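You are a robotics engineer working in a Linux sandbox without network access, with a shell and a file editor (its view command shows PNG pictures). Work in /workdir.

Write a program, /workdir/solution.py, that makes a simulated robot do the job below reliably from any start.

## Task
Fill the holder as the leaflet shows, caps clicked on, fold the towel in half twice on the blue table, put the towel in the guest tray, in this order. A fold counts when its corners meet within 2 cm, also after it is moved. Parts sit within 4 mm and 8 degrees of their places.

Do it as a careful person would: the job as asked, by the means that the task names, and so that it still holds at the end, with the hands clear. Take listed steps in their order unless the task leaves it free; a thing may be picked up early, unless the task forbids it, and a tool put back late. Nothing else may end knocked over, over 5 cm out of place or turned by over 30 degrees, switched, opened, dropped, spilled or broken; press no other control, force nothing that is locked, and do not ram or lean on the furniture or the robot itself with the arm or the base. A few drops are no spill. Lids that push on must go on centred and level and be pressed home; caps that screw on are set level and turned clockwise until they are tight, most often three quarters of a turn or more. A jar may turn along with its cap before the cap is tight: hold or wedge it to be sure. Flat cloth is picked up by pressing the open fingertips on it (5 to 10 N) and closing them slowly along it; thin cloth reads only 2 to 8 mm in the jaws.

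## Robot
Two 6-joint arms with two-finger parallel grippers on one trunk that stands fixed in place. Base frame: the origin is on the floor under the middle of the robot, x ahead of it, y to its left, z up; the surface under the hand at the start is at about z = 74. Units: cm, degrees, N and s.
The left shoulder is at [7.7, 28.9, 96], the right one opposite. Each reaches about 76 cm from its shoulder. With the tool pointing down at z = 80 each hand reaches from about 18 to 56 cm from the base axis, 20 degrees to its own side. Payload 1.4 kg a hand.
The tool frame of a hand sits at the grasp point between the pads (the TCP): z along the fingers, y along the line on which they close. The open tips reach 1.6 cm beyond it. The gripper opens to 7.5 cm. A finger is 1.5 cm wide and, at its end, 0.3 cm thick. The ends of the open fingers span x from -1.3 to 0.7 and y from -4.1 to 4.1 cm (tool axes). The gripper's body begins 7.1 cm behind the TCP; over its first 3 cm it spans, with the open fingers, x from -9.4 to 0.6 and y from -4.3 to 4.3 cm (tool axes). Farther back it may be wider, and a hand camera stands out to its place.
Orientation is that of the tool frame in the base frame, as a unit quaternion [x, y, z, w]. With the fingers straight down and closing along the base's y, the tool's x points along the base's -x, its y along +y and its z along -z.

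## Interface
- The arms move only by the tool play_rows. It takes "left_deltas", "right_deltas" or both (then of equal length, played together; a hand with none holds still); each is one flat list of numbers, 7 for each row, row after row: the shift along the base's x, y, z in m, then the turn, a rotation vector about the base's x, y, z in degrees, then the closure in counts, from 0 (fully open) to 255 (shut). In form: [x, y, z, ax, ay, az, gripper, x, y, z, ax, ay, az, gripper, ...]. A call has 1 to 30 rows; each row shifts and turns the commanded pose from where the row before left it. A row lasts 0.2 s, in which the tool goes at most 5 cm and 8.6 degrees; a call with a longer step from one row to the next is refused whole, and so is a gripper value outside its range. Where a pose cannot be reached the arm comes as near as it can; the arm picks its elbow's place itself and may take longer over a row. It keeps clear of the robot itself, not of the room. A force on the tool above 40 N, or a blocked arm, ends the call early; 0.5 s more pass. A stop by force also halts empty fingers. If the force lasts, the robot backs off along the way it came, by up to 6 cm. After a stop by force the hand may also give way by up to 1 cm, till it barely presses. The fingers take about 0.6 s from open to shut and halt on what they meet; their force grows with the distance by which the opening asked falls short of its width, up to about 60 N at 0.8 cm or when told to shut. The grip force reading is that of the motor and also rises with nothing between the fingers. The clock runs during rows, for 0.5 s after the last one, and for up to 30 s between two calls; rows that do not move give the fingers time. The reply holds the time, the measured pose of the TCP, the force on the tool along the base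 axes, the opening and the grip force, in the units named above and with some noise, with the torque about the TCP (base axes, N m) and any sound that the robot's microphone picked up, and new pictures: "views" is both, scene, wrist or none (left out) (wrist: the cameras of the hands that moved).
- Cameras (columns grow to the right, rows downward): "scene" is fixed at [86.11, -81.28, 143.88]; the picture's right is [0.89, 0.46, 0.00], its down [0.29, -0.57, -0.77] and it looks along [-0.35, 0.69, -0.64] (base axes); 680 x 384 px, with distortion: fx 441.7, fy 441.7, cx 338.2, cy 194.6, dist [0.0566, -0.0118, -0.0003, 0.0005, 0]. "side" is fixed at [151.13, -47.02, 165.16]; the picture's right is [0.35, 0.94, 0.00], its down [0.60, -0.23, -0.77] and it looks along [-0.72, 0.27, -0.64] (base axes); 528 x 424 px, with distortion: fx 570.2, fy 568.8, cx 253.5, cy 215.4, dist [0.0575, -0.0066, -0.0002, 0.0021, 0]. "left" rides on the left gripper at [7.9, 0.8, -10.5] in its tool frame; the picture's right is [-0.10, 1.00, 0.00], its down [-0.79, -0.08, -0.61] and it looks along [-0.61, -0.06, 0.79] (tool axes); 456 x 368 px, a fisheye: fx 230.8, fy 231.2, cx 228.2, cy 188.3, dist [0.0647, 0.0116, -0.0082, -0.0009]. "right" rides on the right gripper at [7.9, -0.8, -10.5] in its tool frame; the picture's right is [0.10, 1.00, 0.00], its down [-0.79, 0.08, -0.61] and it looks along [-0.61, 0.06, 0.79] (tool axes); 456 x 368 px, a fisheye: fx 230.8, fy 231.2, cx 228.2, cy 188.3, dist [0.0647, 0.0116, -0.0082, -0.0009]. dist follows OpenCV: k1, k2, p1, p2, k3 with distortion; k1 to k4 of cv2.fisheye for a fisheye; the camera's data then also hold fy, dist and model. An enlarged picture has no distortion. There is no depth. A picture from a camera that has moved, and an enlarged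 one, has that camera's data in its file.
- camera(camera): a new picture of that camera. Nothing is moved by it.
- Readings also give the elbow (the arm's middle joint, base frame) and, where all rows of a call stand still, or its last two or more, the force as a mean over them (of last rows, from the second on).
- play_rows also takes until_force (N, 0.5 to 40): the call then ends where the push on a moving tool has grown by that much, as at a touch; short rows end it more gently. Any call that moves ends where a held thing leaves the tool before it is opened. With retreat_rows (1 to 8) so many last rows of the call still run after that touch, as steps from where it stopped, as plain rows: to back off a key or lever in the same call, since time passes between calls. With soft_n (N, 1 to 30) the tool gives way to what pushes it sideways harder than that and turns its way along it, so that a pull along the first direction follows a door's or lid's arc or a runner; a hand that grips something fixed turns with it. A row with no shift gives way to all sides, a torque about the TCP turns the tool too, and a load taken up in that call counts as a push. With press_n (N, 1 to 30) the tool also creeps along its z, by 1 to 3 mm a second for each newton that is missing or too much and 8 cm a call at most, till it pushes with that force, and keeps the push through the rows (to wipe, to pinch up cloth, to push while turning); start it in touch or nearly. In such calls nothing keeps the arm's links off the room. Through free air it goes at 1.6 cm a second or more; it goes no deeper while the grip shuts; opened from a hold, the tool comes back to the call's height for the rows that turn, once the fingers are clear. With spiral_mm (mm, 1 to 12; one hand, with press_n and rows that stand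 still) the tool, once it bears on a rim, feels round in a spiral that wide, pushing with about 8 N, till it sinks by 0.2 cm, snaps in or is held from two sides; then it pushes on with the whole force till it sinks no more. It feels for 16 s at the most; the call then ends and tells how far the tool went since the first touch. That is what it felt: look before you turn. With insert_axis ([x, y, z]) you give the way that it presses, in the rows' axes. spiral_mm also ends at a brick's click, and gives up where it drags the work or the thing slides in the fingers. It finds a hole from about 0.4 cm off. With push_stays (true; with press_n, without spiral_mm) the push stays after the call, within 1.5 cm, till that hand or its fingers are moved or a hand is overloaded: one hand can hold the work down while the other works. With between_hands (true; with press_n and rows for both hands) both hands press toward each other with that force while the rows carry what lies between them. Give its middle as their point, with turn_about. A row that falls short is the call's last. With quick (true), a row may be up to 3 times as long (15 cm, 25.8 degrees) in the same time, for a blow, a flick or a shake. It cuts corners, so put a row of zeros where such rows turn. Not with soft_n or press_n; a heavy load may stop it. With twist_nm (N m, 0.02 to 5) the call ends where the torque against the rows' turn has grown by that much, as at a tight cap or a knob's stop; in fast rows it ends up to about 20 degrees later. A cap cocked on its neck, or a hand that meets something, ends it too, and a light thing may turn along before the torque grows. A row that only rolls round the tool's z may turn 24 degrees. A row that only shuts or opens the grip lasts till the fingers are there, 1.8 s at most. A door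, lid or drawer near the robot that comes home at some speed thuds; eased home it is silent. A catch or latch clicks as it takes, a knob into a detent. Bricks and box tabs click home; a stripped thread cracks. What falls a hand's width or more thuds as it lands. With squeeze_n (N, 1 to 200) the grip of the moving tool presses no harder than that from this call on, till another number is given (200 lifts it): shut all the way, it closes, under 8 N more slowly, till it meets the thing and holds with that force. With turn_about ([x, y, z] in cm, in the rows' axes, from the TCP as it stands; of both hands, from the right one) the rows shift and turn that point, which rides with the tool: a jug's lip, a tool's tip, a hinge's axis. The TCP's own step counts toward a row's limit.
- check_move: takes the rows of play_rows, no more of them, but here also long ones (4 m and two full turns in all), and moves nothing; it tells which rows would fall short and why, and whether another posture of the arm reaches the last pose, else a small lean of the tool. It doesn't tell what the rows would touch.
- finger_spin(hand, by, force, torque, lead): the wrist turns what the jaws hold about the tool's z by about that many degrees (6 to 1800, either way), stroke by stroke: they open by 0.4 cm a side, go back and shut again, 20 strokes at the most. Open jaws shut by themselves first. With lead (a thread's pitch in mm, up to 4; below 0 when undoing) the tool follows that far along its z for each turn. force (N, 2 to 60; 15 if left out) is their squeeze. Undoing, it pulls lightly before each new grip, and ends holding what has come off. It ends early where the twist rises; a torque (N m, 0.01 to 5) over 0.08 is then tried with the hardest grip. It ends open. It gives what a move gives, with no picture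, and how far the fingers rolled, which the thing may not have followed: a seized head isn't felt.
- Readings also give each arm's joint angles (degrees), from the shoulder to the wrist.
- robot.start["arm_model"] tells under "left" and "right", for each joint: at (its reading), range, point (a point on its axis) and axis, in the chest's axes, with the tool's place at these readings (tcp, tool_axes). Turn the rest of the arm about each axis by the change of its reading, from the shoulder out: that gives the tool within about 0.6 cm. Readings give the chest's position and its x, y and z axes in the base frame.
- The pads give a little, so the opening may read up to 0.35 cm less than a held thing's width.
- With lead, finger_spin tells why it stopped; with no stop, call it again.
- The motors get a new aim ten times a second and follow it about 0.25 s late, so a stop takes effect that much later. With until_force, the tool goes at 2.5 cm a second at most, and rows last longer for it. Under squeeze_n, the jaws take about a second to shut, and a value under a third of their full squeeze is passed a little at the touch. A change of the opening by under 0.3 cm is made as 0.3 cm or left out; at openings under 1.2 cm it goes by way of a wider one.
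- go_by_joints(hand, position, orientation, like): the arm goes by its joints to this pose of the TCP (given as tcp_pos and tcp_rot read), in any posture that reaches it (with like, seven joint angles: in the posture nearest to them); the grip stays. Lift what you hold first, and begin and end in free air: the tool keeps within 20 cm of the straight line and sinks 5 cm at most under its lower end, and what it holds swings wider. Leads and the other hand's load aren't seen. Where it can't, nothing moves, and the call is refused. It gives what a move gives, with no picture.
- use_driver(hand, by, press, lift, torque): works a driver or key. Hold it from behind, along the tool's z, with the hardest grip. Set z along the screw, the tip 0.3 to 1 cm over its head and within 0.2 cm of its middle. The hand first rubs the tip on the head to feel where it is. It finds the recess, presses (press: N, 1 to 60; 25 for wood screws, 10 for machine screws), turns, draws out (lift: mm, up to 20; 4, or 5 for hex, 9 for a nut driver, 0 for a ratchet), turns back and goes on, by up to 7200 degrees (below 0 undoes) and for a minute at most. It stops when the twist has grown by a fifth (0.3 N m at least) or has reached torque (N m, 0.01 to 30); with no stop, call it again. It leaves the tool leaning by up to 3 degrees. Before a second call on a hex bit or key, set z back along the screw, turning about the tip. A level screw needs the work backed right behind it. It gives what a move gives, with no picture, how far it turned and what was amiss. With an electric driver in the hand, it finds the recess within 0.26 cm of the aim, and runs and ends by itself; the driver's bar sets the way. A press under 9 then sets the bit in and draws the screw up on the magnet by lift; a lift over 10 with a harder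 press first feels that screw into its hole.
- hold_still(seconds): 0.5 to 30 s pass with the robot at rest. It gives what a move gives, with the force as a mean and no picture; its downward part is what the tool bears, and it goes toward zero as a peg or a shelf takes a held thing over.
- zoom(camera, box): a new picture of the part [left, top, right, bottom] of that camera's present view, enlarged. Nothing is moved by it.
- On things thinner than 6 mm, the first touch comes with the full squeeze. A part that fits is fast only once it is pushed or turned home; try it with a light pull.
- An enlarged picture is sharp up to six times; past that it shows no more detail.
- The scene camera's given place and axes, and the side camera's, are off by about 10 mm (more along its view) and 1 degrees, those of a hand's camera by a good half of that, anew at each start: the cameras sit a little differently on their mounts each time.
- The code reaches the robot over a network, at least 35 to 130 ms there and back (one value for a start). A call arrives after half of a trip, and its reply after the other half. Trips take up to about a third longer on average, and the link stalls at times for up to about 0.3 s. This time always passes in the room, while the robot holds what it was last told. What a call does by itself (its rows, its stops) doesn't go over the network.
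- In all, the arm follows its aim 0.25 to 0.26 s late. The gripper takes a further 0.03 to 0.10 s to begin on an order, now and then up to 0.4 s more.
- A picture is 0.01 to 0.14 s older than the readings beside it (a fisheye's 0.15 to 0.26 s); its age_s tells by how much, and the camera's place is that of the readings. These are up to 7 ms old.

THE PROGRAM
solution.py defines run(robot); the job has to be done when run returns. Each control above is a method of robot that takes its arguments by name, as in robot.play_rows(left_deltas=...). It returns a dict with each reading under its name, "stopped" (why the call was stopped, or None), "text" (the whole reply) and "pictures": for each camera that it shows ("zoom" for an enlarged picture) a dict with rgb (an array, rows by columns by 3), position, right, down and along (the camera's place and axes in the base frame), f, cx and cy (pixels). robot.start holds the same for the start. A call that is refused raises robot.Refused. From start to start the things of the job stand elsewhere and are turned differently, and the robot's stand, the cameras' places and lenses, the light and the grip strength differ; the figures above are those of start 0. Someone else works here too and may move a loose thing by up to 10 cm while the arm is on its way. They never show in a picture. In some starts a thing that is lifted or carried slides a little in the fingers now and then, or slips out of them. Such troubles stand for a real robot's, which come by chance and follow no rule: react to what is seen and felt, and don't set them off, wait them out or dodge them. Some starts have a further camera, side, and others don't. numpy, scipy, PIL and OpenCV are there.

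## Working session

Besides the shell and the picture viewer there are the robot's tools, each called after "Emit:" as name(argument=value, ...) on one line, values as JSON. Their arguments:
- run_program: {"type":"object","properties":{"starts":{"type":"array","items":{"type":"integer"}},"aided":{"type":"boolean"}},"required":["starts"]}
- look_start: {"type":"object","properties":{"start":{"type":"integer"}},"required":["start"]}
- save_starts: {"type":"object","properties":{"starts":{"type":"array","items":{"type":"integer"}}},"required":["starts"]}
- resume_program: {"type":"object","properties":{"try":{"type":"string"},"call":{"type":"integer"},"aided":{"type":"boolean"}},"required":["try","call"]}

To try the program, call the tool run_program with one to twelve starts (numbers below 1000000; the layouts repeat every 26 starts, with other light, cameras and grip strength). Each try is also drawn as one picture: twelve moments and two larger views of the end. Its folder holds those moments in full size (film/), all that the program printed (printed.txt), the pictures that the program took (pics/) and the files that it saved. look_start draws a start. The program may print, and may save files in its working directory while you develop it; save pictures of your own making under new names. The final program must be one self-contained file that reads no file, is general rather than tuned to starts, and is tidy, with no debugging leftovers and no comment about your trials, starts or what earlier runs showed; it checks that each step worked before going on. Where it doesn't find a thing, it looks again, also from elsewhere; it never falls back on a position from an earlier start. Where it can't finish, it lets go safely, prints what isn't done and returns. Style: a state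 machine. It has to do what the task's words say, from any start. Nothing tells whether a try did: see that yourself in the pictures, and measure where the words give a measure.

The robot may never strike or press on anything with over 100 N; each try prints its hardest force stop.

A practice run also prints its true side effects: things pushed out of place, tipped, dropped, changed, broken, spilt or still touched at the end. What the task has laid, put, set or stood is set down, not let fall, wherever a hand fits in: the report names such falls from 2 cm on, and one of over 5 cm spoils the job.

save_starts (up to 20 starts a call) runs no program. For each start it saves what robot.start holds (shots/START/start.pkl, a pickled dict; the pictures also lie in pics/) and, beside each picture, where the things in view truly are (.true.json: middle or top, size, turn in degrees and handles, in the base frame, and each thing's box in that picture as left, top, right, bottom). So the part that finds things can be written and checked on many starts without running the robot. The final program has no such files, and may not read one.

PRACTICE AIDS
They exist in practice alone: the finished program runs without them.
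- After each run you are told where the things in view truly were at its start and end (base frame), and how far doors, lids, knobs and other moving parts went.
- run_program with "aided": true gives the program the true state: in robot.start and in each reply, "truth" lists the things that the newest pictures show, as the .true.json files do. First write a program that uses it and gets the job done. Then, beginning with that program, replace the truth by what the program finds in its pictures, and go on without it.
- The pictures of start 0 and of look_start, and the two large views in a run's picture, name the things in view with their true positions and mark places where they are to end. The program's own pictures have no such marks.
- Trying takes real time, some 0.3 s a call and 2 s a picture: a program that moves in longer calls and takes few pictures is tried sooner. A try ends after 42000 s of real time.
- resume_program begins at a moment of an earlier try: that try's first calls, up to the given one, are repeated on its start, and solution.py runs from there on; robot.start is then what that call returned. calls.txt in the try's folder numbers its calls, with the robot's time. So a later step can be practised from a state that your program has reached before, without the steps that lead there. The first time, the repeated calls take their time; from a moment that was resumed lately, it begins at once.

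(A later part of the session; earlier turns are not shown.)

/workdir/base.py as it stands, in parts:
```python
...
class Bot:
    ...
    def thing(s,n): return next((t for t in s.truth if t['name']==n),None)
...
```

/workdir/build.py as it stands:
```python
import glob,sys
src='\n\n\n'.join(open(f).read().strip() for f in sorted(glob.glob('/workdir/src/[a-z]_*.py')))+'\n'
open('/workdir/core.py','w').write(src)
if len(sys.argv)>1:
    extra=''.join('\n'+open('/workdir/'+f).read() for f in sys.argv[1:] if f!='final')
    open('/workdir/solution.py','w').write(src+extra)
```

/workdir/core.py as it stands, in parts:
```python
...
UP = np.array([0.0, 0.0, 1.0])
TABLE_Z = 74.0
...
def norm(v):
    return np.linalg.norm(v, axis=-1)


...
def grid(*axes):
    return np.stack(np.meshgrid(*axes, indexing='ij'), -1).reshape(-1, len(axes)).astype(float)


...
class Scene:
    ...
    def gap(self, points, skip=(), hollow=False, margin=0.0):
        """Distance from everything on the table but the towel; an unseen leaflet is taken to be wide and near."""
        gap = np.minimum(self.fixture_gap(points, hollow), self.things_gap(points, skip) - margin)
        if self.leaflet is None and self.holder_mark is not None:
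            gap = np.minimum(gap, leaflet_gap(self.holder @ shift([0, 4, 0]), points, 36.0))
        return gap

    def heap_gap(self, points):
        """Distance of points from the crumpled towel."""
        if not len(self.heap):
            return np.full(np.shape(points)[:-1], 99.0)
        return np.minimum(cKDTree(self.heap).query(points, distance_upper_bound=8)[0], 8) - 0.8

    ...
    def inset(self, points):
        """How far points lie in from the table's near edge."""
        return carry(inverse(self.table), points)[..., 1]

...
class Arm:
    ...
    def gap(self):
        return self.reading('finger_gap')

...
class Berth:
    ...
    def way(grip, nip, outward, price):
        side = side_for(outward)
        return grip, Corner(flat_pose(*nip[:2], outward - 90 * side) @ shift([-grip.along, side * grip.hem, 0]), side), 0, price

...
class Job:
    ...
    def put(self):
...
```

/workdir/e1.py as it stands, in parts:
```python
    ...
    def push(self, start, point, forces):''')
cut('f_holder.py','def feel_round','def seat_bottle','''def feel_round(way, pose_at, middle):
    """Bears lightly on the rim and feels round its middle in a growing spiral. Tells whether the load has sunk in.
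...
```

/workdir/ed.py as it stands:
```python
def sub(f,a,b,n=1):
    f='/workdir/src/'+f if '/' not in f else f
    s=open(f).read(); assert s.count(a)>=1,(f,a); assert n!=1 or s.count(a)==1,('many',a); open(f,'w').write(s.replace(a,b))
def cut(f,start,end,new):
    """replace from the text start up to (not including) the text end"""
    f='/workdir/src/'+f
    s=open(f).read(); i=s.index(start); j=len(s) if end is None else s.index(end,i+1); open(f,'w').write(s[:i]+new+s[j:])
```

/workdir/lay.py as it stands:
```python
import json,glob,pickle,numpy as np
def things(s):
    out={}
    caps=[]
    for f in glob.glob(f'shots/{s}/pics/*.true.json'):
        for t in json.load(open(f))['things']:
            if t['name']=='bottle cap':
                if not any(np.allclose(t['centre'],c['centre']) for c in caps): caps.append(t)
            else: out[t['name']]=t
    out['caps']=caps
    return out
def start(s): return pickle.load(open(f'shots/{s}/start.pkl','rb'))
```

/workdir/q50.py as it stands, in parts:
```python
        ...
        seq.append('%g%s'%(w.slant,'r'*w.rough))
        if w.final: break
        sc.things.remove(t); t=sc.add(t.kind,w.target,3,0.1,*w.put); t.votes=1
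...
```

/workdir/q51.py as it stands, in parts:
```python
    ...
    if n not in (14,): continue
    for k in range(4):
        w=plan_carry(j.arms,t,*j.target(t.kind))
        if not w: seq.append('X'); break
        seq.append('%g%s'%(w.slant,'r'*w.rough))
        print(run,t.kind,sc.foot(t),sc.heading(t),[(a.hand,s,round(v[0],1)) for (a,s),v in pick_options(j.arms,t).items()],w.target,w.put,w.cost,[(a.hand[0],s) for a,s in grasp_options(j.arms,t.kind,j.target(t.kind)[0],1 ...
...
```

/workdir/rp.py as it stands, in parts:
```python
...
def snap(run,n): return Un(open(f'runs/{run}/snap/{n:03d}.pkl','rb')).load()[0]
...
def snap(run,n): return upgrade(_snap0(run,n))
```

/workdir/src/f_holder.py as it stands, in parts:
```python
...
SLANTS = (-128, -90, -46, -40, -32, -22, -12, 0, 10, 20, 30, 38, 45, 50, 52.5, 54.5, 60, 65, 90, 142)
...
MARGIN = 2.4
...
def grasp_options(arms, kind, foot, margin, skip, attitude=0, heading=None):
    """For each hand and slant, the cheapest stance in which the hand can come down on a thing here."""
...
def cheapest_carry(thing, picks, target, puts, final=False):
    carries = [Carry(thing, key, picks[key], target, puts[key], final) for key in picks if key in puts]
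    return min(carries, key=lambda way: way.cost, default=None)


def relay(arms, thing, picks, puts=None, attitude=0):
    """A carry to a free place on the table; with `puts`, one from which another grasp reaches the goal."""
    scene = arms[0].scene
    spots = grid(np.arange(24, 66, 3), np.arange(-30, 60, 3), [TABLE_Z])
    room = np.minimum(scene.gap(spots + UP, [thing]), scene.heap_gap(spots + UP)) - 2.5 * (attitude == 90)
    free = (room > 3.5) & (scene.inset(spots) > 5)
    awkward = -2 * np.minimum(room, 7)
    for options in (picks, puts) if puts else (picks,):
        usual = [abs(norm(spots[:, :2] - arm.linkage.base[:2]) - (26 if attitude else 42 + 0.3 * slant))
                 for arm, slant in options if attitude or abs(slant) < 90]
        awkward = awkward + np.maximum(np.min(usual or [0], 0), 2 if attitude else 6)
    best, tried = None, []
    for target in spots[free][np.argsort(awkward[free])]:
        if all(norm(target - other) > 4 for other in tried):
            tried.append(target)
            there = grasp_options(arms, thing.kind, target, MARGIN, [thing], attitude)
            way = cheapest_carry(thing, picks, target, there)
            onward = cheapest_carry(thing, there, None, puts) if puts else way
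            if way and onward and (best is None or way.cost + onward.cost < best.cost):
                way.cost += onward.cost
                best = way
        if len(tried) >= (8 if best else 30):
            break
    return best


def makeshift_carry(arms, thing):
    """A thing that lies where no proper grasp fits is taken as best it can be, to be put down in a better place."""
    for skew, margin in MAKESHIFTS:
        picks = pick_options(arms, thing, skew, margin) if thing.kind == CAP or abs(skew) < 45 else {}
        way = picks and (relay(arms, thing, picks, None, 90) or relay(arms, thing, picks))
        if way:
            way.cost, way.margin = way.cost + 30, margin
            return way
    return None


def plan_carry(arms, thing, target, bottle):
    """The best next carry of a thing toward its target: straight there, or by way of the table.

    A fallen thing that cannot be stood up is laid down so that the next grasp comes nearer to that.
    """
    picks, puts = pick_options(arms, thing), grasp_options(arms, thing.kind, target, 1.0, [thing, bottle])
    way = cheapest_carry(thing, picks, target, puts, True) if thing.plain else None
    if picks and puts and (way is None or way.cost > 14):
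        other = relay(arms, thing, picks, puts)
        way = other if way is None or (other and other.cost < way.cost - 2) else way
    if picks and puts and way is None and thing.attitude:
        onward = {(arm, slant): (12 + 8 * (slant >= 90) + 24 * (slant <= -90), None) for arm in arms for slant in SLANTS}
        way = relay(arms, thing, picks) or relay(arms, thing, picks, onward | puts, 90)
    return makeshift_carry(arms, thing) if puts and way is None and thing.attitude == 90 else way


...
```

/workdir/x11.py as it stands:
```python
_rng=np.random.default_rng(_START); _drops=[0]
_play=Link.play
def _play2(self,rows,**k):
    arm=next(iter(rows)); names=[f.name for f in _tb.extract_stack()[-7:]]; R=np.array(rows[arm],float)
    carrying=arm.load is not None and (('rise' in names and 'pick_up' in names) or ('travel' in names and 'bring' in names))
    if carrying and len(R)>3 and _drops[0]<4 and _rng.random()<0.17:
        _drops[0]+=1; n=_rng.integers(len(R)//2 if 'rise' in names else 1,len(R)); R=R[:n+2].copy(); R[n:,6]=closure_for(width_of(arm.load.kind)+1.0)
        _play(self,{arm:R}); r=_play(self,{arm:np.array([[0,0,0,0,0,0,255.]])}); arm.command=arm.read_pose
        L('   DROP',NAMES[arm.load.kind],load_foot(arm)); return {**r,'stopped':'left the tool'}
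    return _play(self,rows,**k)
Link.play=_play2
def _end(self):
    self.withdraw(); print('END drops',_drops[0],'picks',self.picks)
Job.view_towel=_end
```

```bash
cd /workdir; python - <<'E'
import sys; sys.path.insert(0,'/workdir')
from ed import *
sub('f_holder.py',"""            onward = cheapest_carry(thing, there, None, puts) if puts else way
""","""            if way and puts and attitude:
                there = grasp_options(arms, thing.kind, target, MARGIN, [thing], attitude, way.put[0] + 90 - way.put[1])
            onward = cheapest_carry(thing, there, None, puts) if puts else way
""")
E
python build.py; python q51.py 1 14 | cut -c1-200 & python q50.py 2 30; wait
```

```text
141_start405 3 [44.55 31.3  74.  ] 282.63070533490526 [('left', 142.0, 9.4), ('left', -128.0, 7.0)] [27. 54. 74.] [153.81 -90.  ] 24.833543246620515 [('l', 30.0), ('l', 65.0), ('l', 50.0), ('l', 54.5)
141_start405 3 [27. 54. 74.] 333.81407483429035 [('left', 50.0, 8.2), ('left', -128.0, 7.0), ('left', 52.5, 6.5), ('left', 142.0, 6.2), ('left', 54.5, 5.9), ('left', 60.0, 5.6), ('left', 65.0, 5.4), (
141_start405 3 [59.81  6.85 74.  ] -8.282475117460859 [('left', 54.5, 5.5), ('left', 60.0, 5.8), ('left', 30.0, 9.6), ('left', 38.0, 7.7), ('left', 65.0, 6.7), ('left', 50.0, 5.4), ('left', 45.0, 7.3)
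141_start405 3 [59.81  6.85 74.  ] -8.282475117460859 [('left', 54.5, 5.5), ('left', 60.0, 5.8), ('left', 30.0, 9.6), ('left', 38.0, 7.7), ('left', 65.0, 6.7), ('left', 50.0, 5.4), ('left', 45.0, 7.3)
b 90 -128>60>50>50; 
[(('bot', 90, 4, False), 1)] 11.380452394485474
b 90 60; b 90 142>65; c 90 60; b 90 -90>90>90>90; b 90 -40>50; b 90 X; c 90 -90>60; c 90 65; c 180 142>65; b 90 142>90>90>90; b 90 -40>38; b 90 -90>60; b 90 -46>30; c 90 90>65; c 180 X; c 180 142>65; c 90 65; c 90 142>65; b 90 60; b 90 65; b 90 65; c 90 65; b 90 90r>65; c 180 142>65; c 180 -128>65; c 90 65r>65; b 90 142>65; b 90 -90>60; b 90 -40>20; b 90 142r>65; 
[(('bot', 90, 1, False), 4), (('bot', 90, 1, True), 1), (('bot', 90, 2, False), 10), (('bot', 90, 4, False), 2), (('cap', 90, 1, False), 4), (('cap', 90, 2, False), 4), (('cap', 180, 1, True), 1), (('cap', 180, 2, False), 4)] 186.5155487060547
```

```bash
cd /workdir; sed -e 's/^    seq=\[\]/    seq=[]\n    if n not in (4,10): continue/' -e 's/^        if w.final: break/        print(run,t.kind,sc.foot(t),round(sc.heading(t)),[(a.hand[0],s,round(v[0],1)) for (a,s),v in pick_options(j.arms,t).items()],w.target,w.put,round(w.cost,1),[(a.hand[0],s) for a,s in grasp_options(j.arms,t.kind,j.target(t.kind)[0],1.0,[t])])\n        if w.final or k>1: break/' q50.py > q51.py; python q51.py 2 10
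```

```text
093_start268 2 [38.3  12.26 74.  ] 38 [('l', -128.0, 7.1), ('l', 142.0, 6.1), ('l', -90.0, 4.6), ('r', 142.0, 5.5)] [51. 24. 74.] [-112.59  -90.  ] 32.6 [('l', 54.5), ('l', 60.0), ('l', 65.0), ('l', 45.0), ('l', 50.0), ('l', 52.5), ('r', 54.5), ('r', 30.0), ('r', 10.0), ('r', 52.5), ('r', 65.0), ('r', 20.0), ('r', 38.0), ('r', 60.0), ('r', 0.0), ('r', 50.0), ('r', 45.0), ('r', -46.0), ('r', -40.0), ('r', -32.0), ('r', -22.0), ('r', -12.0)]
093_start268 2 [51. 24. 74.] 67 [('l', -90.0, 4.2), ('l', 90.0, 3.8)] [48. 21. 74.] [-12.09  90.  ] 30.0 [('l', 54.5), ('l', 60.0), ('l', 65.0), ('l', 45.0), ('l', 50.0), ('l', 52.5), ('r', 54.5), ('r', 30.0), ('r', 10.0), ('r', 52.5), ('r', 65.0), ('r', 20.0), ('r', 38.0), ('r', 60.0), ('r', 0.0), ('r', 50.0), ('r', 45.0), ('r', -46.0), ('r', -40.0), ('r', -32.0), ('r', -22.0), ('r', -12.0)]
093_start268 2 [48. 21. 74.] -12 [('l', 142.0, 5.4), ('l', 90.0, 3.1)] [48. 21. 74.] [-12.09  90.  ] 29.2 [('l', 54.5), ('l', 60.0), ('l', 65.0), ('l', 45.0), ('l', 50.0), ('l', 52.5), ('r', 54.5), ('r', 30.0), ('r', 10.0), ('r', 52.5), ('r', 65.0), ('r', 20.0), ('r', 38.0), ('r', 60.0), ('r', 0.0), ('r', 50.0), ('r', 45.0), ('r', -46.0), ('r', -40.0), ('r', -32.0), ('r', -22.0), ('r', -12.0)]
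b 90 -90>90>90; 093_start268 0 [65.15 17.01 74.  ] 5 [('l', 142.0, 5.6)] [42. 15. 74.] [-22.62  90.  ] 33.9 [('l', 50.0), ('l', 45.0), ('l', 60.0), ('l', 65.0), ('l', 52.5), ('l', 54.5), ('r', 54.5), ('r', 52.5), ('r', 60.0), ('r', 50.0), ('r', 65.0), ('r', 45.0), ('r', 38.0)]
093_start268 0 [42. 15. 74.] -23 [('l', 142.0, 5.4), ('l', 90.0, 3.0)] [42. 15. 74.] [-22.62  90.  ] 29.0 [('l', 50.0), ('l', 45.0), ('l', 60.0), ('l', 65.0), ('l', 52.5), ('l', 54.5), ('r', 54.5), ('r', 52.5), ('r', 60.0), ('r', 50.0), ('r', 65.0), ('r', 45.0), ('r', 38.0)]
093_start268 0 [42. 15. 74.] -23 [('l', 142.0, 5.4), ('l', 90.0, 3.0)] [42. 15. 74.] [-22.62  90.  ] 29.0 [('l', 50.0), ('l', 45.0), ('l', 60.0), ('l', 65.0), ('l', 52.5), ('l', 54.5), ('r', 54.5), ('r', 52.5), ('r', 60.0), ('r', 50.0), ('r', 65.0), ('r', 45.0), ('r', 38.0)]
b 90 142>90>90; 
[(('bot', 90, 3, False), 2)] 49.671695709228516
```

```bash
cd /workdir; python - <<'E'
import sys; sys.path.insert(0,'/workdir')
from ed import *
sub('f_holder.py',"for options in (picks, puts) if puts else (picks,):","for options in (picks, puts) if puts and not attitude else (picks,):")
E
python build.py; python q50.py 1 36 & python q50.py 2 30; wait
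```

```text
b 90 -40>45; c 90 -90r>60; b 90 90>65; c 90 -46; b 90 -46>50; b 90 60; c 90 65; b 90 54.5; c 180 -128>65; b 90 -46; c 180 -128>60; b 90 -90>60; c 90 -46; b 90 -128>60; b 90 -46>30; b 90 -46>50; b 90 -90>60; c 180 142>65; b 90 -40>45; b 90 -46; c 90 -128r>60; b 90 -40>38; c 180 142>65; c 90 X; b 90 -40>60; b 90 142>65; b 90 142r>60; c 90 -128>65; b 90 -46>30; b 90 -40>52.5; b 90 65; b 90 -40>38; b 90 90>65; b 90 60; b 90 -46>30; c 180 142>65; 
[(('bot', 90, 1, False), 6), (('bot', 90, 2, False), 18), (('cap', 90, 1, False), 3), (('cap', 90, 1, True), 1), (('cap', 90, 2, False), 3), (('cap', 180, 2, False), 5)] 145.83949041366577
b 90 60; b 90 142>65; c 90 60; b 90 -90>90>90>90; b 90 -40>50; b 90 X; c 90 -90>60; c 90 65; c 180 142>65; b 90 142>90>90>90; b 90 -40>38; b 90 -90>60; b 90 -46>30; c 90 90>65; c 180 X; c 180 142>65; c 90 65; c 90 142>65; b 90 60; b 90 65; b 90 65; c 90 65; b 90 90r>65; c 180 142>65; c 180 -128>65; c 90 65r>65; b 90 142>65; b 90 -90>60; b 90 -40>20; b 90 142r>65; 
[(('bot', 90, 1, False), 4), (('bot', 90, 1, True), 1), (('bot', 90, 2, False), 10), (('bot', 90, 4, False), 2), (('cap', 90, 1, False), 4), (('cap', 90, 2, False), 4), (('cap', 180, 1, True), 1), (('cap', 180, 2, False), 4)] 187.37483191490173
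```

```bash
cd /workdir; sed -i 's/        if w.final or k>1: break/        if w.final or k>0:\n            print([(x.kind,sc.foot(x)[:2].round().tolist()) for x in sc.things if not x.seated], sc.heap.mean(0), place(sc.table), azimuth(sc.table[:3,0]))\n            spots=grid(np.arange(24, 66, 3), np.arange(-30, 60, 3), [TABLE_Z]); room=np.minimum(sc.gap(spots + UP, [t]), sc.heap_gap(spots + UP))\n            print([(s[:2].tolist(),round(r,1),round(sc.inset(s)),sorted({a.hand[0] for a,k in grasp_options(j.arms,t.kind,s,MARGIN,[t],90) if 0<k<90})) for s,r in zip(spots,room) if r>4.5 and sc.inset(s)>2 and min(norm((s-a.linkage.base)[:2]) for a in j.arms)<40]); break/; s/,\[(a.hand\[0\],s) for a,s in grasp_options(j.arms,t.kind,j.target(t.kind)\[0\],1.0,\[t\])\]//' q51.py; python q51.py 2 10
```

```text
093_start268 2 [38.3  12.26 74.  ] 38 [('l', -128.0, 7.1), ('l', 142.0, 6.1), ('l', -90.0, 4.6), ('r', 142.0, 5.5)] [51. 24. 74.] [-112.59  -90.  ] 32.6
093_start268 2 [51. 24. 74.] 67 [('l', -90.0, 4.2), ('l', 90.0, 3.8)] [48. 21. 74.] [-12.09  90.  ] 30.0
[(0, [70.0, 22.0]), (1, [48.0, 12.0]), (5, [72.0, 2.0]), (5, [65.0, 3.0]), (5, [61.0, 9.0]), (5, [82.0, -4.0]), (5, [56.0, -0.0]), (2, [51.0, 24.0])] [35.77 -4.05 76.59] [37.65 18.81 74.  ] -134.66849876826726Traceback (most recent call last):
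  File "/workdir/q51.py", line 27, in <module>
    print([(s[:2].tolist(),round(r,1),round(sc.inset(s)),sorted({a.hand[0] for a,k in grasp_options(j.arms,t.kind,s,MARGIN,[t],90) if 0<k<90})) for s,r in zip(spots,room) if r>4.5 and sc.inset(s)>2 and min(norm((s-a.linkage.base)[:2]) for a in j.arms)<40]); break
                                      ~~~~~^^^^^^^^^^^^^
TypeError: type numpy.ndarray doesn't define __round__ method
```

```bash
cd /workdir; python - <<'E'
import sys; sys.path.insert(0,'/workdir')
from ed import *
sub('f_holder.py',"""        onward = {(arm, slant): (12 + 8 * (slant >= 90) + 24 * (slant <= -90), None) for arm in arms for slant in SLANTS}
""","""        onward = {(arm, slant): (12 + 8 * (slant >= 90) + 24 * (slant <= -90) + 30 * ((arm, slant) in picks), None)
                  for arm in arms for slant in SLANTS}
""")
E
python build.py; sed -e 's/^    seq=\[\]/    seq=[]\n    if n not in map(int,sys.argv[3:]): continue/' -e 's/range(4)/range(6)/' -e "s/seq.append('%g%s'%(w.slant/seq.append(w.arm.hand[0]+'%g%s'%(w.slant/" q50.py > q51.py; python q51.py 2 10 4 10 & python q51.py 1 18 12 14 17; wait
```

```text
b 90 l-90>l60; b 90 l-128>l60; b 90 l-90>l60; 
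[(('bot', 90, 2, False), 3)] 26.793589115142822
b 90 l-90>l90>l90>l90>l90>l90; b 90 l142>l90>l90>l90>l90>l90; 
[(('bot', 90, 6, False), 2)] 98.59150981903076
```

```bash
cd /workdir; python - <<'E'
import sys; sys.path.insert(0,'/workdir')
from ed import *
sub('f_holder.py',"for options in (picks, puts) if puts and not attitude else (picks,):","for options in [picks] + [puts] * (bool(puts) * (3 if attitude else 1)):")
E
python build.py; python q51.py 2 10 4 10 & python q51.py 1 18 12 14 17; wait
```

```text
b 90 l-90>l60; b 90 l-128>l60; b 90 l-90>l60; 
[(('bot', 90, 2, False), 3)] 27.917553424835205
b 90 l-90>l90>l90>l90>l90>l90; b 90 l142>l90>l90>l90>l90>l90; 
[(('bot', 90, 6, False), 2)] 98.82396984100342
```

```bash
cd /workdir; cat > q52.py <<'E'
from rp import *
run='093_start268'
P=[int(l.split()[3]) for l in open(f'runs/{run}/log.txt') if l.startswith('== pick')]
j=snap(run,P[2]); sc=j.scene; t=j.way.thing
spots=grid(np.arange(24, 66, 3), np.arange(-30, 60, 3), [TABLE_Z]); room=np.minimum(sc.gap(spots + UP, [t]), sc.heap_gap(spots + UP))
for s,r in zip(spots,room):
    if r>5.5 and sc.inset(s)>4:
        o=grasp_options(j.arms,t.kind,s,MARGIN,[t],90)
        print(s[:2].astype(int).tolist(),'%.0f'%r,' '.join(sorted(a.hand[0]+'%g'%k for a,k in o)))
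E
python q52.py
```

```text
[39, -15] 6 l142 r-128 r-90 r142 r50 r52.5 r54.5 r60 r65 r90
[48, 21] 7 l-128 l-90 l142 l60 l65 l90 r142
[51, 21] 7 l-128 l-90 l142 l90 r142
[51, 24] 7 l-128 l-90 l142 l90 r142
[54, 18] 7 l-128 l-90 l142 l90
[54, 21] 7 l-128 l-90 l142 l90 r142
[54, 24] 7 l-128 l-90 l142 l90
[54, 27] 7 l-128 l-90 l142 l90
[57, 15] 6 l-128 l142 r142
[57, 18] 7 l-128 l-90 l142 r142
[57, 21] 7 l-128 l-90 l142
[57, 24] 7 l-128 l-90 l142
[57, 27] 7 l-128 l-90 l142
[57, 30] 7 l-128 l-90 l142
[60, 18] 7 l-128 l142
[60, 21] 7 l-128 l142
[60, 24] 7 l-128 l142
[60, 27] 7 l-128 l142
[60, 30] 7 l-128 l142
[60, 33] 7 l-128 l142
[63, 18] 7 l142
[63, 21] 6 l142
[63, 24] 6 l142
[63, 27] 7 l142
[63, 30] 7 l142
[63, 33] 7 l142
[63, 36] 7 l142
```

```bash
cd /workdir; python - <<'E'
import sys; sys.path.insert(0,'/workdir')
from ed import *
cut('f_holder.py','def relay(','def makeshift_carry','''def stopovers(arms, thing, picks, puts, target, attitude):
    """Carries to a place on the table, with the cost of going on. A thing is laid to suit this grasp or the next."""
    theres = [grasp_options(arms, thing.kind, target, MARGIN, [thing], attitude)]
    if attitude and puts:
        suited = filter(None, (cheapest_carry(thing, options, target, theres[0]) for options in (picks, puts)))
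        theres = [grasp_options(arms, thing.kind, target, MARGIN, [thing], 90, way.put[0] + 90 - way.put[1]) for way in suited]
    for there in theres:
        way = cheapest_carry(thing, picks, target, there)
        onward = cheapest_carry(thing, there, None, puts) if puts else way
        if way and onward:
            way.cost += onward.cost
            yield way


def relay(arms, thing, picks, puts=None, attitude=0):
    """A carry to a free place on the table; with `puts`, one from which another grasp reaches the goal."""
    scene = arms[0].scene
    spots = grid(np.arange(24, 66, 3), np.arange(-30, 60, 3), [TABLE_Z])
    room = np.minimum(scene.gap(spots + UP, [thing]), scene.heap_gap(spots + UP)) - 2.5 * (attitude == 90)
    free = (room > 3.5) & (scene.inset(spots) > 5)
    awkward = -2 * np.minimum(room, 7)
    for options in (picks, puts) if puts and not attitude else (picks,):
        usual = [abs(norm(spots[:, :2] - arm.linkage.base[:2]) - (26 if attitude else 42 + 0.3 * slant))
                 for arm, slant in options if attitude or abs(slant) < 90]
        awkward = awkward + np.maximum(np.min(usual or [0], 0), 2 if attitude else 6)
    ways, tried = [], []
    for target in spots[free][np.argsort(awkward[free])]:
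        if all(norm(target - other) > 4 for other in tried):
            tried.append(target)
            ways += stopovers(arms, thing, picks, puts, target, attitude)
        if len(tried) >= (8 if ways else 30):
            break
    return min(ways, key=lambda way: way.cost, default=None)


''')
E
python build.py; python lint.py; python q51.py 2 10 4 10 & python q51.py 1 18 12 14 17; wait
```

```text
unused []
long [] 50
b 90 l-90>l90>l65; b 90 l142>l65; 
[(('bot', 90, 2, False), 1), (('bot', 90, 3, False), 1)] 25.301973581314087
b 90 l-90>l60; b 90 l-128>l60; b 90 l-90>l60; 
[(('bot', 90, 2, False), 3)] 27.583345413208008
```

```bash
cd /workdir; ls FILM 2>/dev/null; cp -r src src_142; python build.py dev.py x11.py
```

```text
(no output)
```

Emit:
run_program(starts=[401,402,403,409,405,410,411,412], aided=true)

```text
start 401: the program ran to its end; ended at 484 s after 310 calls; force stops 0; side effects: none; picture: runs/142_start401/film.png
truly, at the start (base frame, cm): mini shampoo bottle middle [47.9, 29.6, 77.6], turned 35.0 degrees; mini hair oil bottle middle [30.9, 48.5, 77.6], turned -173.0 degrees; mini body wash bottle middle [33.0, 16.1, 77.6], turned -88.0 degrees; mini lotion bottle middle [41.9, 19.9, 77.6], turned -124.0 degrees; talc shaker middle [26.8, 23.8, 77.3], turned 107.0 degrees; bottle cap middle [20.0, 22.1, 74.8], turned 82.0 degrees; bottle cap middle [34.2, 7.4, 74.8], turned 52.0 degrees; bottle cap middle [36.5, 33.7, 74.8], turned -138.0 degrees; bottle cap middle [22.1, 8.8, 74.8], turned -66.0 degrees; towel middle [50.9, -0.7, 76.3], its own corners [[44.9, 6.8, 74.3], [49.6, -5.6, 74.3], [50.2, -9.4, 78.6], [51.9, 12.0, 74.5]], 24% lying open; blue table top [60.8, 15.6, 74.0], turned -45.0 degrees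; tray top [74.5, -20.1, 74.5], turned -36.0 degrees; bottle holder middle [59.8, 14.5, 75.2], turned -45.0 degrees
truly, at the end (base frame, cm): mini shampoo bottle middle [51.9, 22.4, 78.4], turned -5.0 degrees; mini hair oil bottle middle [55.7, 18.5, 78.4], turned 122.0 degrees; mini body wash bottle middle [59.7, 14.6, 78.4], turned -150.0 degrees; mini lotion bottle middle [63.8, 10.6, 78.4], turned 80.0 degrees; talc shaker middle [67.6, 6.6, 78.1], turned 161.0 degrees; bottle cap middle [51.9, 22.4, 81.9], turned -180.0 degrees; bottle cap middle [63.8, 10.6, 81.9], turned 72.0 degrees; bottle cap middle [55.7, 18.5, 81.9], turned -157.0 degrees; bottle cap middle [59.7, 14.6, 81.9], turned 47.0 degrees; towel middle [51.1, -1.0, 76.2], its own corners [[44.9, 6.8, 74.3], [49.5, -5.8, 74.3], [50.6, -9.4, 78.8], [52.0, 11.9, 74.6]], 25% lying open; blue table top [60.8, 15.6, 74.0], turned -45.0 degrees; tray top [74.5, -20.1, 74.5], turned -36.0 degrees
Setback in pick: the left arm stopped: left the tool.
Setback in pick: the left arm stopped: left the tool.
Setback in put: the left arm stopped: left the tool.
Setback in pick: the left arm stopped: left the tool.
END drops 4 picks 14

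start 402: the program ran to its end; ended at 443 s after 316 calls; force stops 0; side effects: none; picture: runs/142_start402/film.png
truly, at the start (base frame, cm): mini shampoo bottle middle [34.0, 12.3, 77.6], turned -83.0 degrees; mini hair oil bottle middle [62.5, 10.0, 77.6], turned -25.0 degrees; mini body wash bottle middle [35.3, 3.7, 77.6], turned -104.0 degrees; mini lotion bottle middle [36.1, 24.2, 77.6], turned 137.0 degrees; talc shaker middle [65.4, 26.3, 77.3], turned -29.0 degrees; bottle cap middle [44.5, 16.1, 74.8], turned -129.0 degrees; bottle cap middle [39.1, 11.9, 74.8], turned -66.0 degrees; bottle cap middle [45.8, 22.8, 74.8], turned -29.0 degrees; bottle cap middle [51.4, 7.2, 74.8], turned 155.0 degrees; towel middle [40.3, -18.8, 76.5], its own corners [[37.4, -9.5, 74.3], [36.5, -22.6, 74.3], [43.6, -33.7, 77.6], [44.5, -9.0, 74.3]], 25% lying open; blue table top [59.0, -12.0, 74.0], turned -90.0 degrees; tray top [55.1, -38.5, 74.5], turned -92.0 degrees; bottle holder middle [57.5, -12.0, 75.2], turned -90.0 degrees; guest tray middle [55.1, -38.5, 75.4], turned -92.0 degrees
truly, at the end (base frame, cm): mini shampoo bottle middle [57.6, -0.8, 78.4], turned -82.0 degrees; mini hair oil bottle middle [57.4, -6.4, 78.4], turned -41.0 degrees; mini body wash bottle middle [57.6, -12.1, 78.4], turned -89.0 degrees; mini lotion bottle middle [57.6, -17.6, 78.4], turned 90.0 degrees; talc shaker middle [48.8, -23.6, 75.6], turned -40.0 degrees; bottle cap middle [44.5, 16.1, 74.8], turned -129.0 degrees; bottle cap middle [39.1, 11.9, 74.8], turned -66.0 degrees; bottle cap middle [45.8, 22.8, 74.8], turned -29.0 degrees; bottle cap middle [51.4, 7.2, 74.8], turned 155.0 degrees; towel middle [40.3, -18.8, 76.4], its own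 corners [[37.4, -9.5, 74.3], [36.5, -22.6, 74.3], [43.8, -33.6, 77.4], [44.5, -9.0, 74.3]], 26% lying open; blue table top [59.0, -12.0, 74.0], turned -90.0 degrees; tray top [55.1, -38.6, 74.5], turned -92.0 degrees; guest tray middle [55.1, -38.6, 75.4], turned -92.0 degrees
Setback in put: the right arm stopped: left the tool.
Setback in pick: the talc is not as it was seen before.
Setback in pick: the talc is not as it was seen before.
Setback in pick: the talc is not as it was seen before.
Setback in pick: the talc is not as it was seen before.
Setback in choose: there is no way to grip the things that are left.
Setback in choose: there is no way to grip the things that are left.
Setback in choose: there is no way to grip the things that are left.
Setback in choose: there is no way to grip the things that are left.
Setback in choose: there is no way to grip the things that are left.
Setback in choose: there is no way to grip the things that are left.
Setback in choose: there is no way to grip the things that are left.
Setback in choose: there is no way to grip the things that are left.
Setback in choose: there is no way to grip the things that are left.
Setback in choose: there is no way to grip the things that are left.
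Setback in choose: there is no way to grip the things that are left.
Setback in choose: there is no way to grip the things that are left.
Setback in choose: there is no way to grip the things that are left.
Setback in choose: there is no way to grip the things that are left.
Setback in choose: there is no way to grip the things that are left.
Setback in choose: there is no way to grip the things that are left.
Setback in choose: there is no way to grip the things that are left.
Setback in choose: there is no way to grip the things that are left.
Setback in choose: there is no way to grip the things that are left.
Setback in choose: there is no way to grip the things that are left.
Not done: the shampoo has no cap on.
Not done: the hair oil has no cap on.
Not done: the body wash has no cap on.
Not done: the lotion has no cap on.
Not done: the talc is not in the holder.
Not done: the towel does not lie neatly folded in the tray.

start 403: the program ran to its end; ended at 490 s after 335 calls; force stops 0; side effects: none; picture: runs/142_start403/film.png
truly, at the start (base frame, cm): mini shampoo bottle middle [29.2, 9.9, 77.6], turned -143.0 degrees; mini hair oil bottle middle [67.8, 36.6, 77.6], turned -171.0 degrees; mini body wash bottle middle [41.6, 23.2, 77.6], turned 97.0 degrees; mini lotion bottle middle [28.3, 2.5, 77.6], turned 175.0 degrees; talc shaker middle [69.7, 23.1, 77.3], turned 28.0 degrees; bottle cap middle [45.6, 40.3, 74.8], turned -46.0 degrees; bottle cap middle [51.0, 15.9, 74.8], turned -170.0 degrees; bottle cap middle [41.7, 15.7, 74.8], turned 22.0 degrees; bottle cap middle [59.0, 36.2, 74.8], turned -175.0 degrees; towel middle [43.6, -4.3, 76.4], its own corners [[44.4, 5.5, 74.3], [39.3, -7.0, 74.3], [37.1, -9.8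, 78.2], [52.0, 4.8, 74.5]], 23% lying open; blue table top [59.0, -2.0, 74.0], turned -90.0 degrees; tray top [44.9, -40.8, 74.5], turned -78.0 degrees; bottle holder middle [57.5, -2.0, 75.2], turned -90.0 degrees; guest tray middle [44.9, -40.8, 75.4], turned -78.0 degrees
truly, at the end (base frame, cm): mini shampoo bottle middle [57.4, 9.2, 78.4], turned 46.0 degrees; mini hair oil bottle middle [57.6, 3.6, 78.4], turned 142.0 degrees; mini body wash bottle middle [57.5, -2.0, 78.4], turned 76.0 degrees; mini lotion bottle middle [57.5, -7.8, 78.4], turned 143.0 degrees; talc shaker middle [57.6, -13.2, 78.1], turned 44.0 degrees; bottle cap middle [57.4, 9.2, 81.9], turned -82.0 degrees; bottle cap middle [57.6, 3.6, 81.9], turned -180.0 degrees; bottle cap middle [57.5, -7.8, 81.9], turned -6.0 degrees; bottle cap middle [57.5, -2.0, 81.9], turned 147.0 degrees; towel middle [43.6, -4.3, 76.3], its own corners [[44.4, 5.5, 74.3], [39.3, -7.0, 74.3], [37.3, -9.3, 77.8], [52.0, 4.8, 74.5]], 23% lying open; blue table top [59.0, -2.0, 74.0], turned -90.0 degrees; tray top [44.9, -40.8, 74.5], turned -78.0 degrees; guest tray middle [44.9, -40.8, 75.4], turned -78.0 degrees
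Setback in pick: the talc is not as it was seen before.
Setback in pick: the talc is not as it was seen before.
Setback in pick: the fingers closed to 0.0 cm on the talc.
Setback in pick: the left arm stopped: left the tool.
Setback in put: the left arm stopped: stopped in row 1 (left hand): the held thing left the tool; the commanded pose is now the measured one.
Setback in put: the left arm stopped: left the tool.
END drops 2 picks 16

start 409: the program ran to its end; ended at 1269 s after 805 calls; force stops 0; side effects: none; picture: runs/142_start409/film.png
truly, at the start (base frame, cm): mini shampoo bottle middle [38.2, 21.0, 77.6], turned 176.0 degrees; mini hair oil bottle middle [31.6, 27.9, 77.6], turned 53.0 degrees; mini body wash bottle middle [38.9, 13.9, 77.6], turned 165.0 degrees; mini lotion bottle middle [45.4, 1.2, 77.6], turned 135.0 degrees; talc shaker middle [25.4, 0.7, 77.3], turned -65.0 degrees; bottle cap middle [44.8, 38.9, 74.8], turned -68.0 degrees; bottle cap middle [53.7, 31.5, 74.8], turned -56.0 degrees; bottle cap middle [39.9, 4.5, 74.8], turned -173.0 degrees; bottle cap middle [48.1, 17.1, 74.8], turned 27.0 degrees; towel middle [36.4, -15.7, 76.4], its own corners [[36.6, -6.3, 74.3], [31.8, -19.5, 74.3], [31.2, -15.8, 79.2], [45.1, -7.5, 74.3]], 21% lying open; blue table top [54.0, -7.0, 74.0], turned -90.0 degrees; tray top [39.1, -34.6, 74.5], turned -94.0 degrees; bottle holder middle [52.5, -7.0, 75.2], turned -90.0 degrees; guest tray middle [39.1, -34.6, 75.4], turned -94.0 degrees; leaflet middle [73.7, -8.8, 87.3], turned -94.0 degrees
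truly, at the end (base frame, cm): mini shampoo bottle middle [52.6, 4.3, 78.4], turned 135.0 degrees; mini hair oil bottle middle [52.4, -1.3, 78.4], turned 38.0 degrees; mini body wash bottle middle [52.4, -7.0, 78.4], turned -177.0 degrees; mini lotion bottle middle [52.0, -12.0, 77.8], turned -160.0 degrees; talc shaker middle [52.4, -18.2, 78.1], turned -108.0 degrees; bottle cap middle [57.4, -17.4, 74.8], turned 103.0 degrees; bottle cap middle [53.7, 50.8, 74.8], turned -33.0 degrees; bottle cap middle [26.5, 11.8, 74.8], turned -156.0 degrees; bottle cap middle [62.6, 23.7, 74.8], turned -165.0 degrees; towel middle [36.4, -15.6, 76.3], its own corners [[36.7, -7.0, 74.3], [31.8, -19.5, 74.3], [31.1, -15.7, 78.9], [45.3, -7.5, 74.3]], 21% lying open; blue table top [54.0, -7.0, 74.0], turned -90.0 degrees; tray top [39.1, -34.6, 74.5], turned -94.0 degrees; guest tray middle [39.1, -34.6, 75.4], turned -94.0 degrees
Setback in pick: the right arm stopped: left the tool.
Setback in put: the left arm stopped: left the tool.
Setback in put: the cap does not go into its place.
Setback in put: the cap does not go into its place.
Setback in put: the cap does not go into its place.
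Setback in put: the cap does not snap onto the lotion.
Setback in put: the cap does not go into its place.
Setback in put: the left arm stopped: stopped in row 5 (left hand): the arm was blocked; the commanded pose is now the measured one.
Setback in pick: the left arm stopped: left the tool.
Setback in put: the cap does not snap onto the lotion.
Setback in put: the cap does not snap onto the lotion.
Setback in put: the cap does not snap onto the lotion.
Setback in put: the cap does not snap onto the lotion.
Setback in put: the left arm stopped: left the tool.
Setback in put: the cap does not snap onto the lotion.
Setback in put: the cap does not snap onto the lotion.
Setback in put: the cap does not snap onto the lotion.
Setback in put: the cap does not snap onto the lotion.
Setback in put: the cap does not snap onto the lotion.
Setback in put: the cap does not snap onto the lotion.
Setback in put: the cap does not snap onto the lotion.
Setback in put: the cap does not snap onto the lotion.
Setback in put: the cap does not snap onto the lotion.
Setback in put: the cap does not snap onto the lotion.
Setback in put: the cap does not snap onto the lotion.
Not done: the shampoo has no cap on.
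Not done: the hair oil has no cap on.
Not done: the body wash has no cap on.
Not done: the lotion has no cap on.
Not done: the towel does not lie neatly folded in the tray.

start 405: the program ran to its end; ended at 409 s after 299 calls; force stops 0; side effects: none; picture: runs/142_start405/film.png
truly, at the start (base frame, cm): mini shampoo bottle middle [31.3, 43.8, 77.6], turned -105.0 degrees; mini hair oil bottle middle [42.3, 14.3, 77.6], turned 137.0 degrees; mini body wash bottle middle [40.9, 28.9, 77.6], turned -115.0 degrees; mini lotion bottle middle [41.5, 38.5, 77.6], turned 151.0 degrees; talc shaker middle [27.2, 3.1, 77.3], turned -128.0 degrees; bottle cap middle [22.5, 15.8, 74.8], turned -12.0 degrees; bottle cap middle [24.1, 36.1, 74.8], turned 29.0 degrees; bottle cap middle [28.5, 22.2, 74.8], turned 178.0 degrees; bottle cap middle [37.4, 18.2, 74.8], turned -105.0 degrees; towel middle [50.1, -5.7, 76.2], its own corners [[42.2, -0.4, 74.3], [50.7, -11.1, 74.3], [51.4, -14.2, 77.0], [46.1, 6.0, 74.4]], 23% lying open; blue table top [57.3, 12.0, 74.0], turned -45.0 degrees; tray top [72.4, -21.5, 74.5], turned -36.0 degrees; bottle holder middle [56.2, 11.0, 75.2], turned -45.0 degrees; leaflet middle [73.4, 21.3, 87.3], turned -52.0 degrees
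truly, at the end (base frame, cm): mini shampoo bottle middle [48.4, 18.8, 78.4], turned -164.0 degrees; mini hair oil bottle middle [52.3, 15.1, 78.4], turned 97.0 degrees; mini body wash bottle middle [56.1, 11.0, 78.4], turned -134.0 degrees; mini lotion bottle middle [60.2, 7.0, 78.4], turned 114.0 degrees; talc shaker middle [64.3, 3.0, 78.1], turned -86.0 degrees; bottle cap middle [48.4, 18.8, 81.9], turned 15.0 degrees; bottle cap middle [52.3, 15.1, 81.9], turned -70.0 degrees; bottle cap middle [56.1, 11.0, 81.9], turned -154.0 degrees; bottle cap middle [60.2, 7.0, 81.9], turned -107.0 degrees; towel middle [50.1, -5.7, 76.2], its own corners [[42.2, -0.4, 74.3], [50.7, -11.1, 74.3], [51.4, -14.2, 77.0], [46.1, 6.0, 74.4]], 23% lying open; blue table top [57.3, 12.0, 74.0], turned -45.0 degrees; tray top [72.4, -21.5, 74.5], turned -36.0 degrees
Setback in pick: the left arm stopped: left the tool.
Setback in put: the left arm stopped: left the tool.
Setback in pick: the left arm stopped: left the tool.
Setback in pick: the right arm stopped: left the tool.
END drops 4 picks 13

start 410: the program ran to its end; ended at 408 s after 249 calls; force stops 0; side effects: none; picture: runs/142_start410/film.png
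truly, at the start (base frame, cm): mini shampoo bottle middle [59.1, 41.6, 77.6], turned 65.0 degrees; mini hair oil bottle middle [55.9, 30.5, 77.6], turned 135.0 degrees; mini body wash bottle middle [59.1, 17.7, 77.6], turned 123.0 degrees; mini lotion bottle middle [32.5, 9.7, 77.6], turned -116.0 degrees; talc shaker middle [50.0, 22.9, 77.3], turned -6.0 degrees; bottle cap middle [40.1, 33.2, 74.8], turned 152.0 degrees; bottle cap middle [48.7, 10.3, 74.8], turned -142.0 degrees; bottle cap middle [39.1, 13.4, 74.8], turned -148.0 degrees; bottle cap middle [45.5, 39.3, 74.8], turned 54.0 degrees; towel middle [34.4, -8.2, 76.4], its own corners [[36.9, 1.5, 74.3], [29.3, -9.7, 74.3], [27.1, -12.3, 78.8], [44.4, -0.4, 74.5]], 23% lying open; blue table top [59.0, -2.0, 74.0], turned -90.0 degrees; tray top [56.3, -43.2, 74.5], turned -105.0 degrees; bottle holder middle [57.5, -2.0, 75.2], turned -90.0 degrees
truly, at the end (base frame, cm): mini shampoo bottle middle [57.6, 9.3, 78.4], turned 17.0 degrees; mini hair oil bottle middle [57.4, 3.7, 78.4], turned 93.0 degrees; mini body wash bottle middle [57.4, -1.9, 78.4], turned 104.0 degrees; mini lotion bottle middle [57.4, -7.6, 78.4], turned -132.0 degrees; talc shaker middle [57.5, -13.3, 78.1], turned -36.0 degrees; bottle cap middle [57.4, -1.9, 81.9], turned 115.0 degrees; bottle cap middle [43.2, -34.8, 75.2], turned 151.0 degrees; bottle cap middle [57.4, -7.6, 81.9], turned -174.0 degrees; bottle cap middle [62.5, 0.0, 75.3], turned -91.0 degrees; towel middle [34.4, -8.2, 76.4], its own corners [[36.9, 1.5, 74.3], [29.3, -9.7, 74.3], [27.1, -12.3, 78.8], [44.4, -0.4, 74.5]], 23% lying open; blue table top [59.0, -2.0, 74.0], turned -90.0 degrees; tray top [56.3, -43.2, 74.5], turned -105.0 degrees
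Setback in pick: the right arm stopped: left the tool.
Setback in pick: the left arm stopped: left the tool.
Setback in pick: the cap is not as it was seen before.
Setback in put: the left arm stopped: left the tool.
Setback in put: the left arm stopped: stopped in row 26 (left hand): the held thing left the tool; the commanded pose is now the measured one.
Setback in choose: there is no way to grip the things that are left.
Setback in choose: there is no way to grip the things that are left.
Setback in choose: there is no way to grip the things that are left.
Setback in choose: there is no way to grip the things that are left.
Setback in choose: there is no way to grip the things that are left.
Setback in choose: there is no way to grip the things that are left.
Setback in choose: there is no way to grip the things that are left.
Setback in choose: there is no way to grip the things that are left.
Setback in choose: there is no way to grip the things that are left.
Setback in choose: there is no way to grip the things that are left.
Setback in choose: there is no way to grip the things that are left.
Setback in choose: there is no way to grip the things that are left.
Setback in choose: there is no way to grip the things that are left.
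Setback in choose: there is no way to grip the things that are left.
Setback in choose: there is no way to grip the things that are left.
Setback in choose: there is no way to grip the things that are left.
Setback in choose: there is no way to grip the things that are left.
Setback in choose: there is no way to grip the things that are left.
Setback in choose: there is no way to grip the things that are left.
Setback in choose: there is no way to grip the things that are left.
Not done: the shampoo has no cap on.
Not done: the hair oil has no cap on.
Not done: the towel does not lie neatly folded in the tray.

start 411: the program ran to its end; ended at 272 s after 174 calls; force stops 0; side effects: none; picture: runs/142_start411/film.png
truly, at the start (base frame, cm): mini shampoo bottle middle [65.0, 15.1, 77.6], turned 95.0 degrees; mini hair oil bottle middle [32.2, 14.4, 77.6], turned 63.0 degrees; mini body wash bottle middle [47.0, 11.3, 77.6], turned -71.0 degrees; mini lotion bottle middle [45.2, 27.6, 77.6], turned -151.0 degrees; talc shaker middle [35.8, 34.3, 77.3], turned 153.0 degrees; bottle cap middle [52.1, 12.8, 74.8], turned -72.0 degrees; bottle cap middle [64.8, 20.1, 74.8], turned 69.0 degrees; bottle cap middle [37.7, 18.8, 74.8], turned -171.0 degrees; bottle cap middle [25.1, 27.8, 74.8], turned 61.0 degrees; towel middle [32.6, -11.8, 76.3], its own corners [[35.4, -2.6, 74.3], [27.5, -13.0, 74.3], [22.8, -17.1, 77.1], [41.8, -3.4, 74.3]], 23% lying open; blue table top [54.0, -7.0, 74.0], turned -90.0 degrees; tray top [43.6, -44.2, 74.5], turned -92.0 degrees; bottle holder middle [52.5, -7.0, 75.2], turned -90.0 degrees
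truly, at the end (base frame, cm): mini shampoo bottle middle [63.4, 11.2, 75.6], turned 119.0 degrees; mini hair oil bottle middle [52.5, -1.3, 78.4], turned 45.0 degrees; mini body wash bottle middle [52.5, -7.0, 78.4], turned -70.0 degrees; mini lotion bottle middle [52.6, -12.5, 78.4], turned 155.0 degrees; talc shaker middle [52.4, -18.1, 78.1], turned -71.0 degrees; bottle cap middle [52.1, 12.8, 74.8], turned -72.0 degrees; bottle cap middle [64.8, 20.1, 74.8], turned 69.0 degrees; bottle cap middle [37.7, 18.8, 74.8], turned -171.0 degrees; bottle cap middle [25.1, 27.8, 74.8], turned 61.0 degrees; towel middle [32.6, -11.8, 76.3], its own corners [[35.4, -2.6, 74.3], [27.5, -13.0, 74.3], [22.8, -17.1, 77.0], [41.8, -3.3, 74.3]], 23% lying open; blue table top [54.0, -7.0, 74.0], turned -90.0 degrees; tray top [43.6, -44.2, 74.5], turned -92.0 degrees; guest tray middle [43.6, -44.2, 75.4], turned -92.0 degrees
Setback in pick: the left arm stopped: left the tool.
Setback in pick: the left arm stopped: left the tool.
Setback in put: the left arm stopped: left the tool.
Setback in choose: there is no way to grip the things that are left.
Setback in choose: there is no way to grip the things that are left.
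Setback in choose: there is no way to grip the things that are left.
Setback in choose: there is no way to grip the things that are left.
Setback in choose: there is no way to grip the things that are left.
Setback in choose: there is no way to grip the things that are left.
Setback in choose: there is no way to grip the things that are left.
Setback in choose: there is no way to grip the things that are left.
Setback in choose: there is no way to grip the things that are left.
Setback in choose: there is no way to grip the things that are left.
Setback in choose: there is no way to grip the things that are left.
Setback in choose: there is no way to grip the things that are left.
Setback in choose: there is no way to grip the things that are left.
Setback in choose: there is no way to grip the things that are left.
Setback in choose: there is no way to grip the things that are left.
Setback in choose: there is no way to grip the things that are left.
Setback in choose: there is no way to grip the things that are left.
Setback in choose: there is no way to grip the things that are left.
Setback in choose: there is no way to grip the things that are left.
Setback in choose: there is no way to grip the things that are left.
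Setback in choose: there is no way to grip the things that are left.
Setback in choose: there is no way to grip the things that are left.
Not done: the shampoo is not in the holder.
Not done: the shampoo has no cap on.
Not done: the hair oil has no cap on.
Not done: the body wash has no cap on.
Not done: the lotion has no cap on.
Not done: the towel does not lie neatly folded in the tray.

start 412: the program ran to its end; ended at 1010 s after 651 calls; force stops 0; side effects: none; picture: runs/142_start412/film.png
truly, at the start (base frame, cm): mini shampoo bottle middle [42.3, 26.1, 77.6], turned 59.0 degrees; mini hair oil bottle middle [43.4, 36.0, 77.6], turned 115.0 degrees; mini body wash bottle middle [31.2, 13.5, 77.6], turned -23.0 degrees; mini lotion bottle middle [35.2, 33.9, 77.6], turned 50.0 degrees; talc shaker middle [37.2, 17.1, 77.3], turned 14.0 degrees; bottle cap middle [22.3, 21.0, 74.8], turned -13.0 degrees; bottle cap middle [21.9, 36.5, 74.8], turned 140.0 degrees; bottle cap middle [20.2, 8.8, 74.8], turned 11.0 degrees; bottle cap middle [21.3, -0.1, 74.8], turned 116.0 degrees; towel middle [33.7, -10.0, 76.6], its own corners [[34.3, -0.1, 74.3], [28.2, -11.3, 74.3], [25.1, -14.6, 78.3], [42.1, -1.0, 74.3]], 23% lying open; blue table top [49.0, -2.0, 74.0], turned -90.0 degrees; tray top [44.0, -30.3, 74.5], turned -91.0 degrees; bottle holder middle [47.5, -2.0, 75.2], turned -90.0 degrees; leaflet middle [64.8, 5.8, 87.3], turned -93.0 degrees; guest tray middle [44.0, -30.3, 75.4], turned -91.0 degrees
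truly, at the end (base frame, cm): mini shampoo bottle middle [48.7, 8.7, 78.4], turned -22.0 degrees; mini hair oil bottle middle [48.2, 3.2, 78.4], turned 26.0 degrees; mini body wash bottle middle [48.2, -2.4, 78.4], turned 33.0 degrees; mini lotion bottle middle [46.1, -7.1, 78.0], turned -98.0 degrees; talc shaker middle [47.5, -13.8, 78.1], turned -24.0 degrees; bottle cap middle [26.9, 42.8, 75.3], turned -61.0 degrees; bottle cap middle [39.9, -13.7, 74.8], turned -175.0 degrees; bottle cap middle [22.6, -19.3, 75.3], turned -64.0 degrees; bottle cap middle [31.9, -1.0, 78.5], turned 61.0 degrees; towel middle [37.2, -2.2, 76.7], its own corners [[52.8, 2.6, 76.2], [25.6, 2.7, 74.3], [33.8, -10.7, 74.3], [45.6, -4.6, 76.7]], 28% lying open; blue table top [49.0, -2.0, 74.0], turned -90.0 degrees; tray top [44.0, -30.3, 74.5], turned -91.0 degrees; guest tray middle [44.0, -30.3, 75.4], turned -91.0 degrees
Setback in pick: the left arm stopped: left the tool.
Setback in put: the right arm stopped: left the tool.
Setback in put: the cap does not go into its place.
Setback in put: the cap does not go into its place.
Setback in put: the right arm stopped: left the tool.
Setback in put: the cap does not go into its place.
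Setback in put: the cap does not snap onto the lotion.
Setback in put: the cap does not snap onto the lotion.
Setback in put: the cap does not snap onto the lotion.
Setback in put: the right arm stopped: left the tool.
Setback in pick: the cap is not as it was seen before.
Setback in pick: the cap is not as it was seen before.
Setback in put: the cap does not snap onto the lotion.
Setback in put: the cap does not snap onto the lotion.
Setback in pick: the cap is not as it was seen before.
Setback in put: the cap does not snap onto the lotion.
Setback in put: the cap does not snap onto the lotion.
Setback in put: the cap does not snap onto the lotion.
Setback in put: the cap does not snap onto the lotion.
Setback in put: the cap does not snap onto the lotion.
Setback in put: the cap does not snap onto the lotion.
Setback in pick: the fingers closed to 0.0 cm on the cap.
Setback in put: the cap does not snap onto the lotion.
Setback in put: the cap does not snap onto the lotion.
Setback in put: the cap does not snap onto the lotion.
Not done: the shampoo has no cap on.
Not done: the hair oil has no cap on.
Not done: the body wash has no cap on.
Not done: the lotion has no cap on.
Not done: the towel does not lie neatly folded in the tray.
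```

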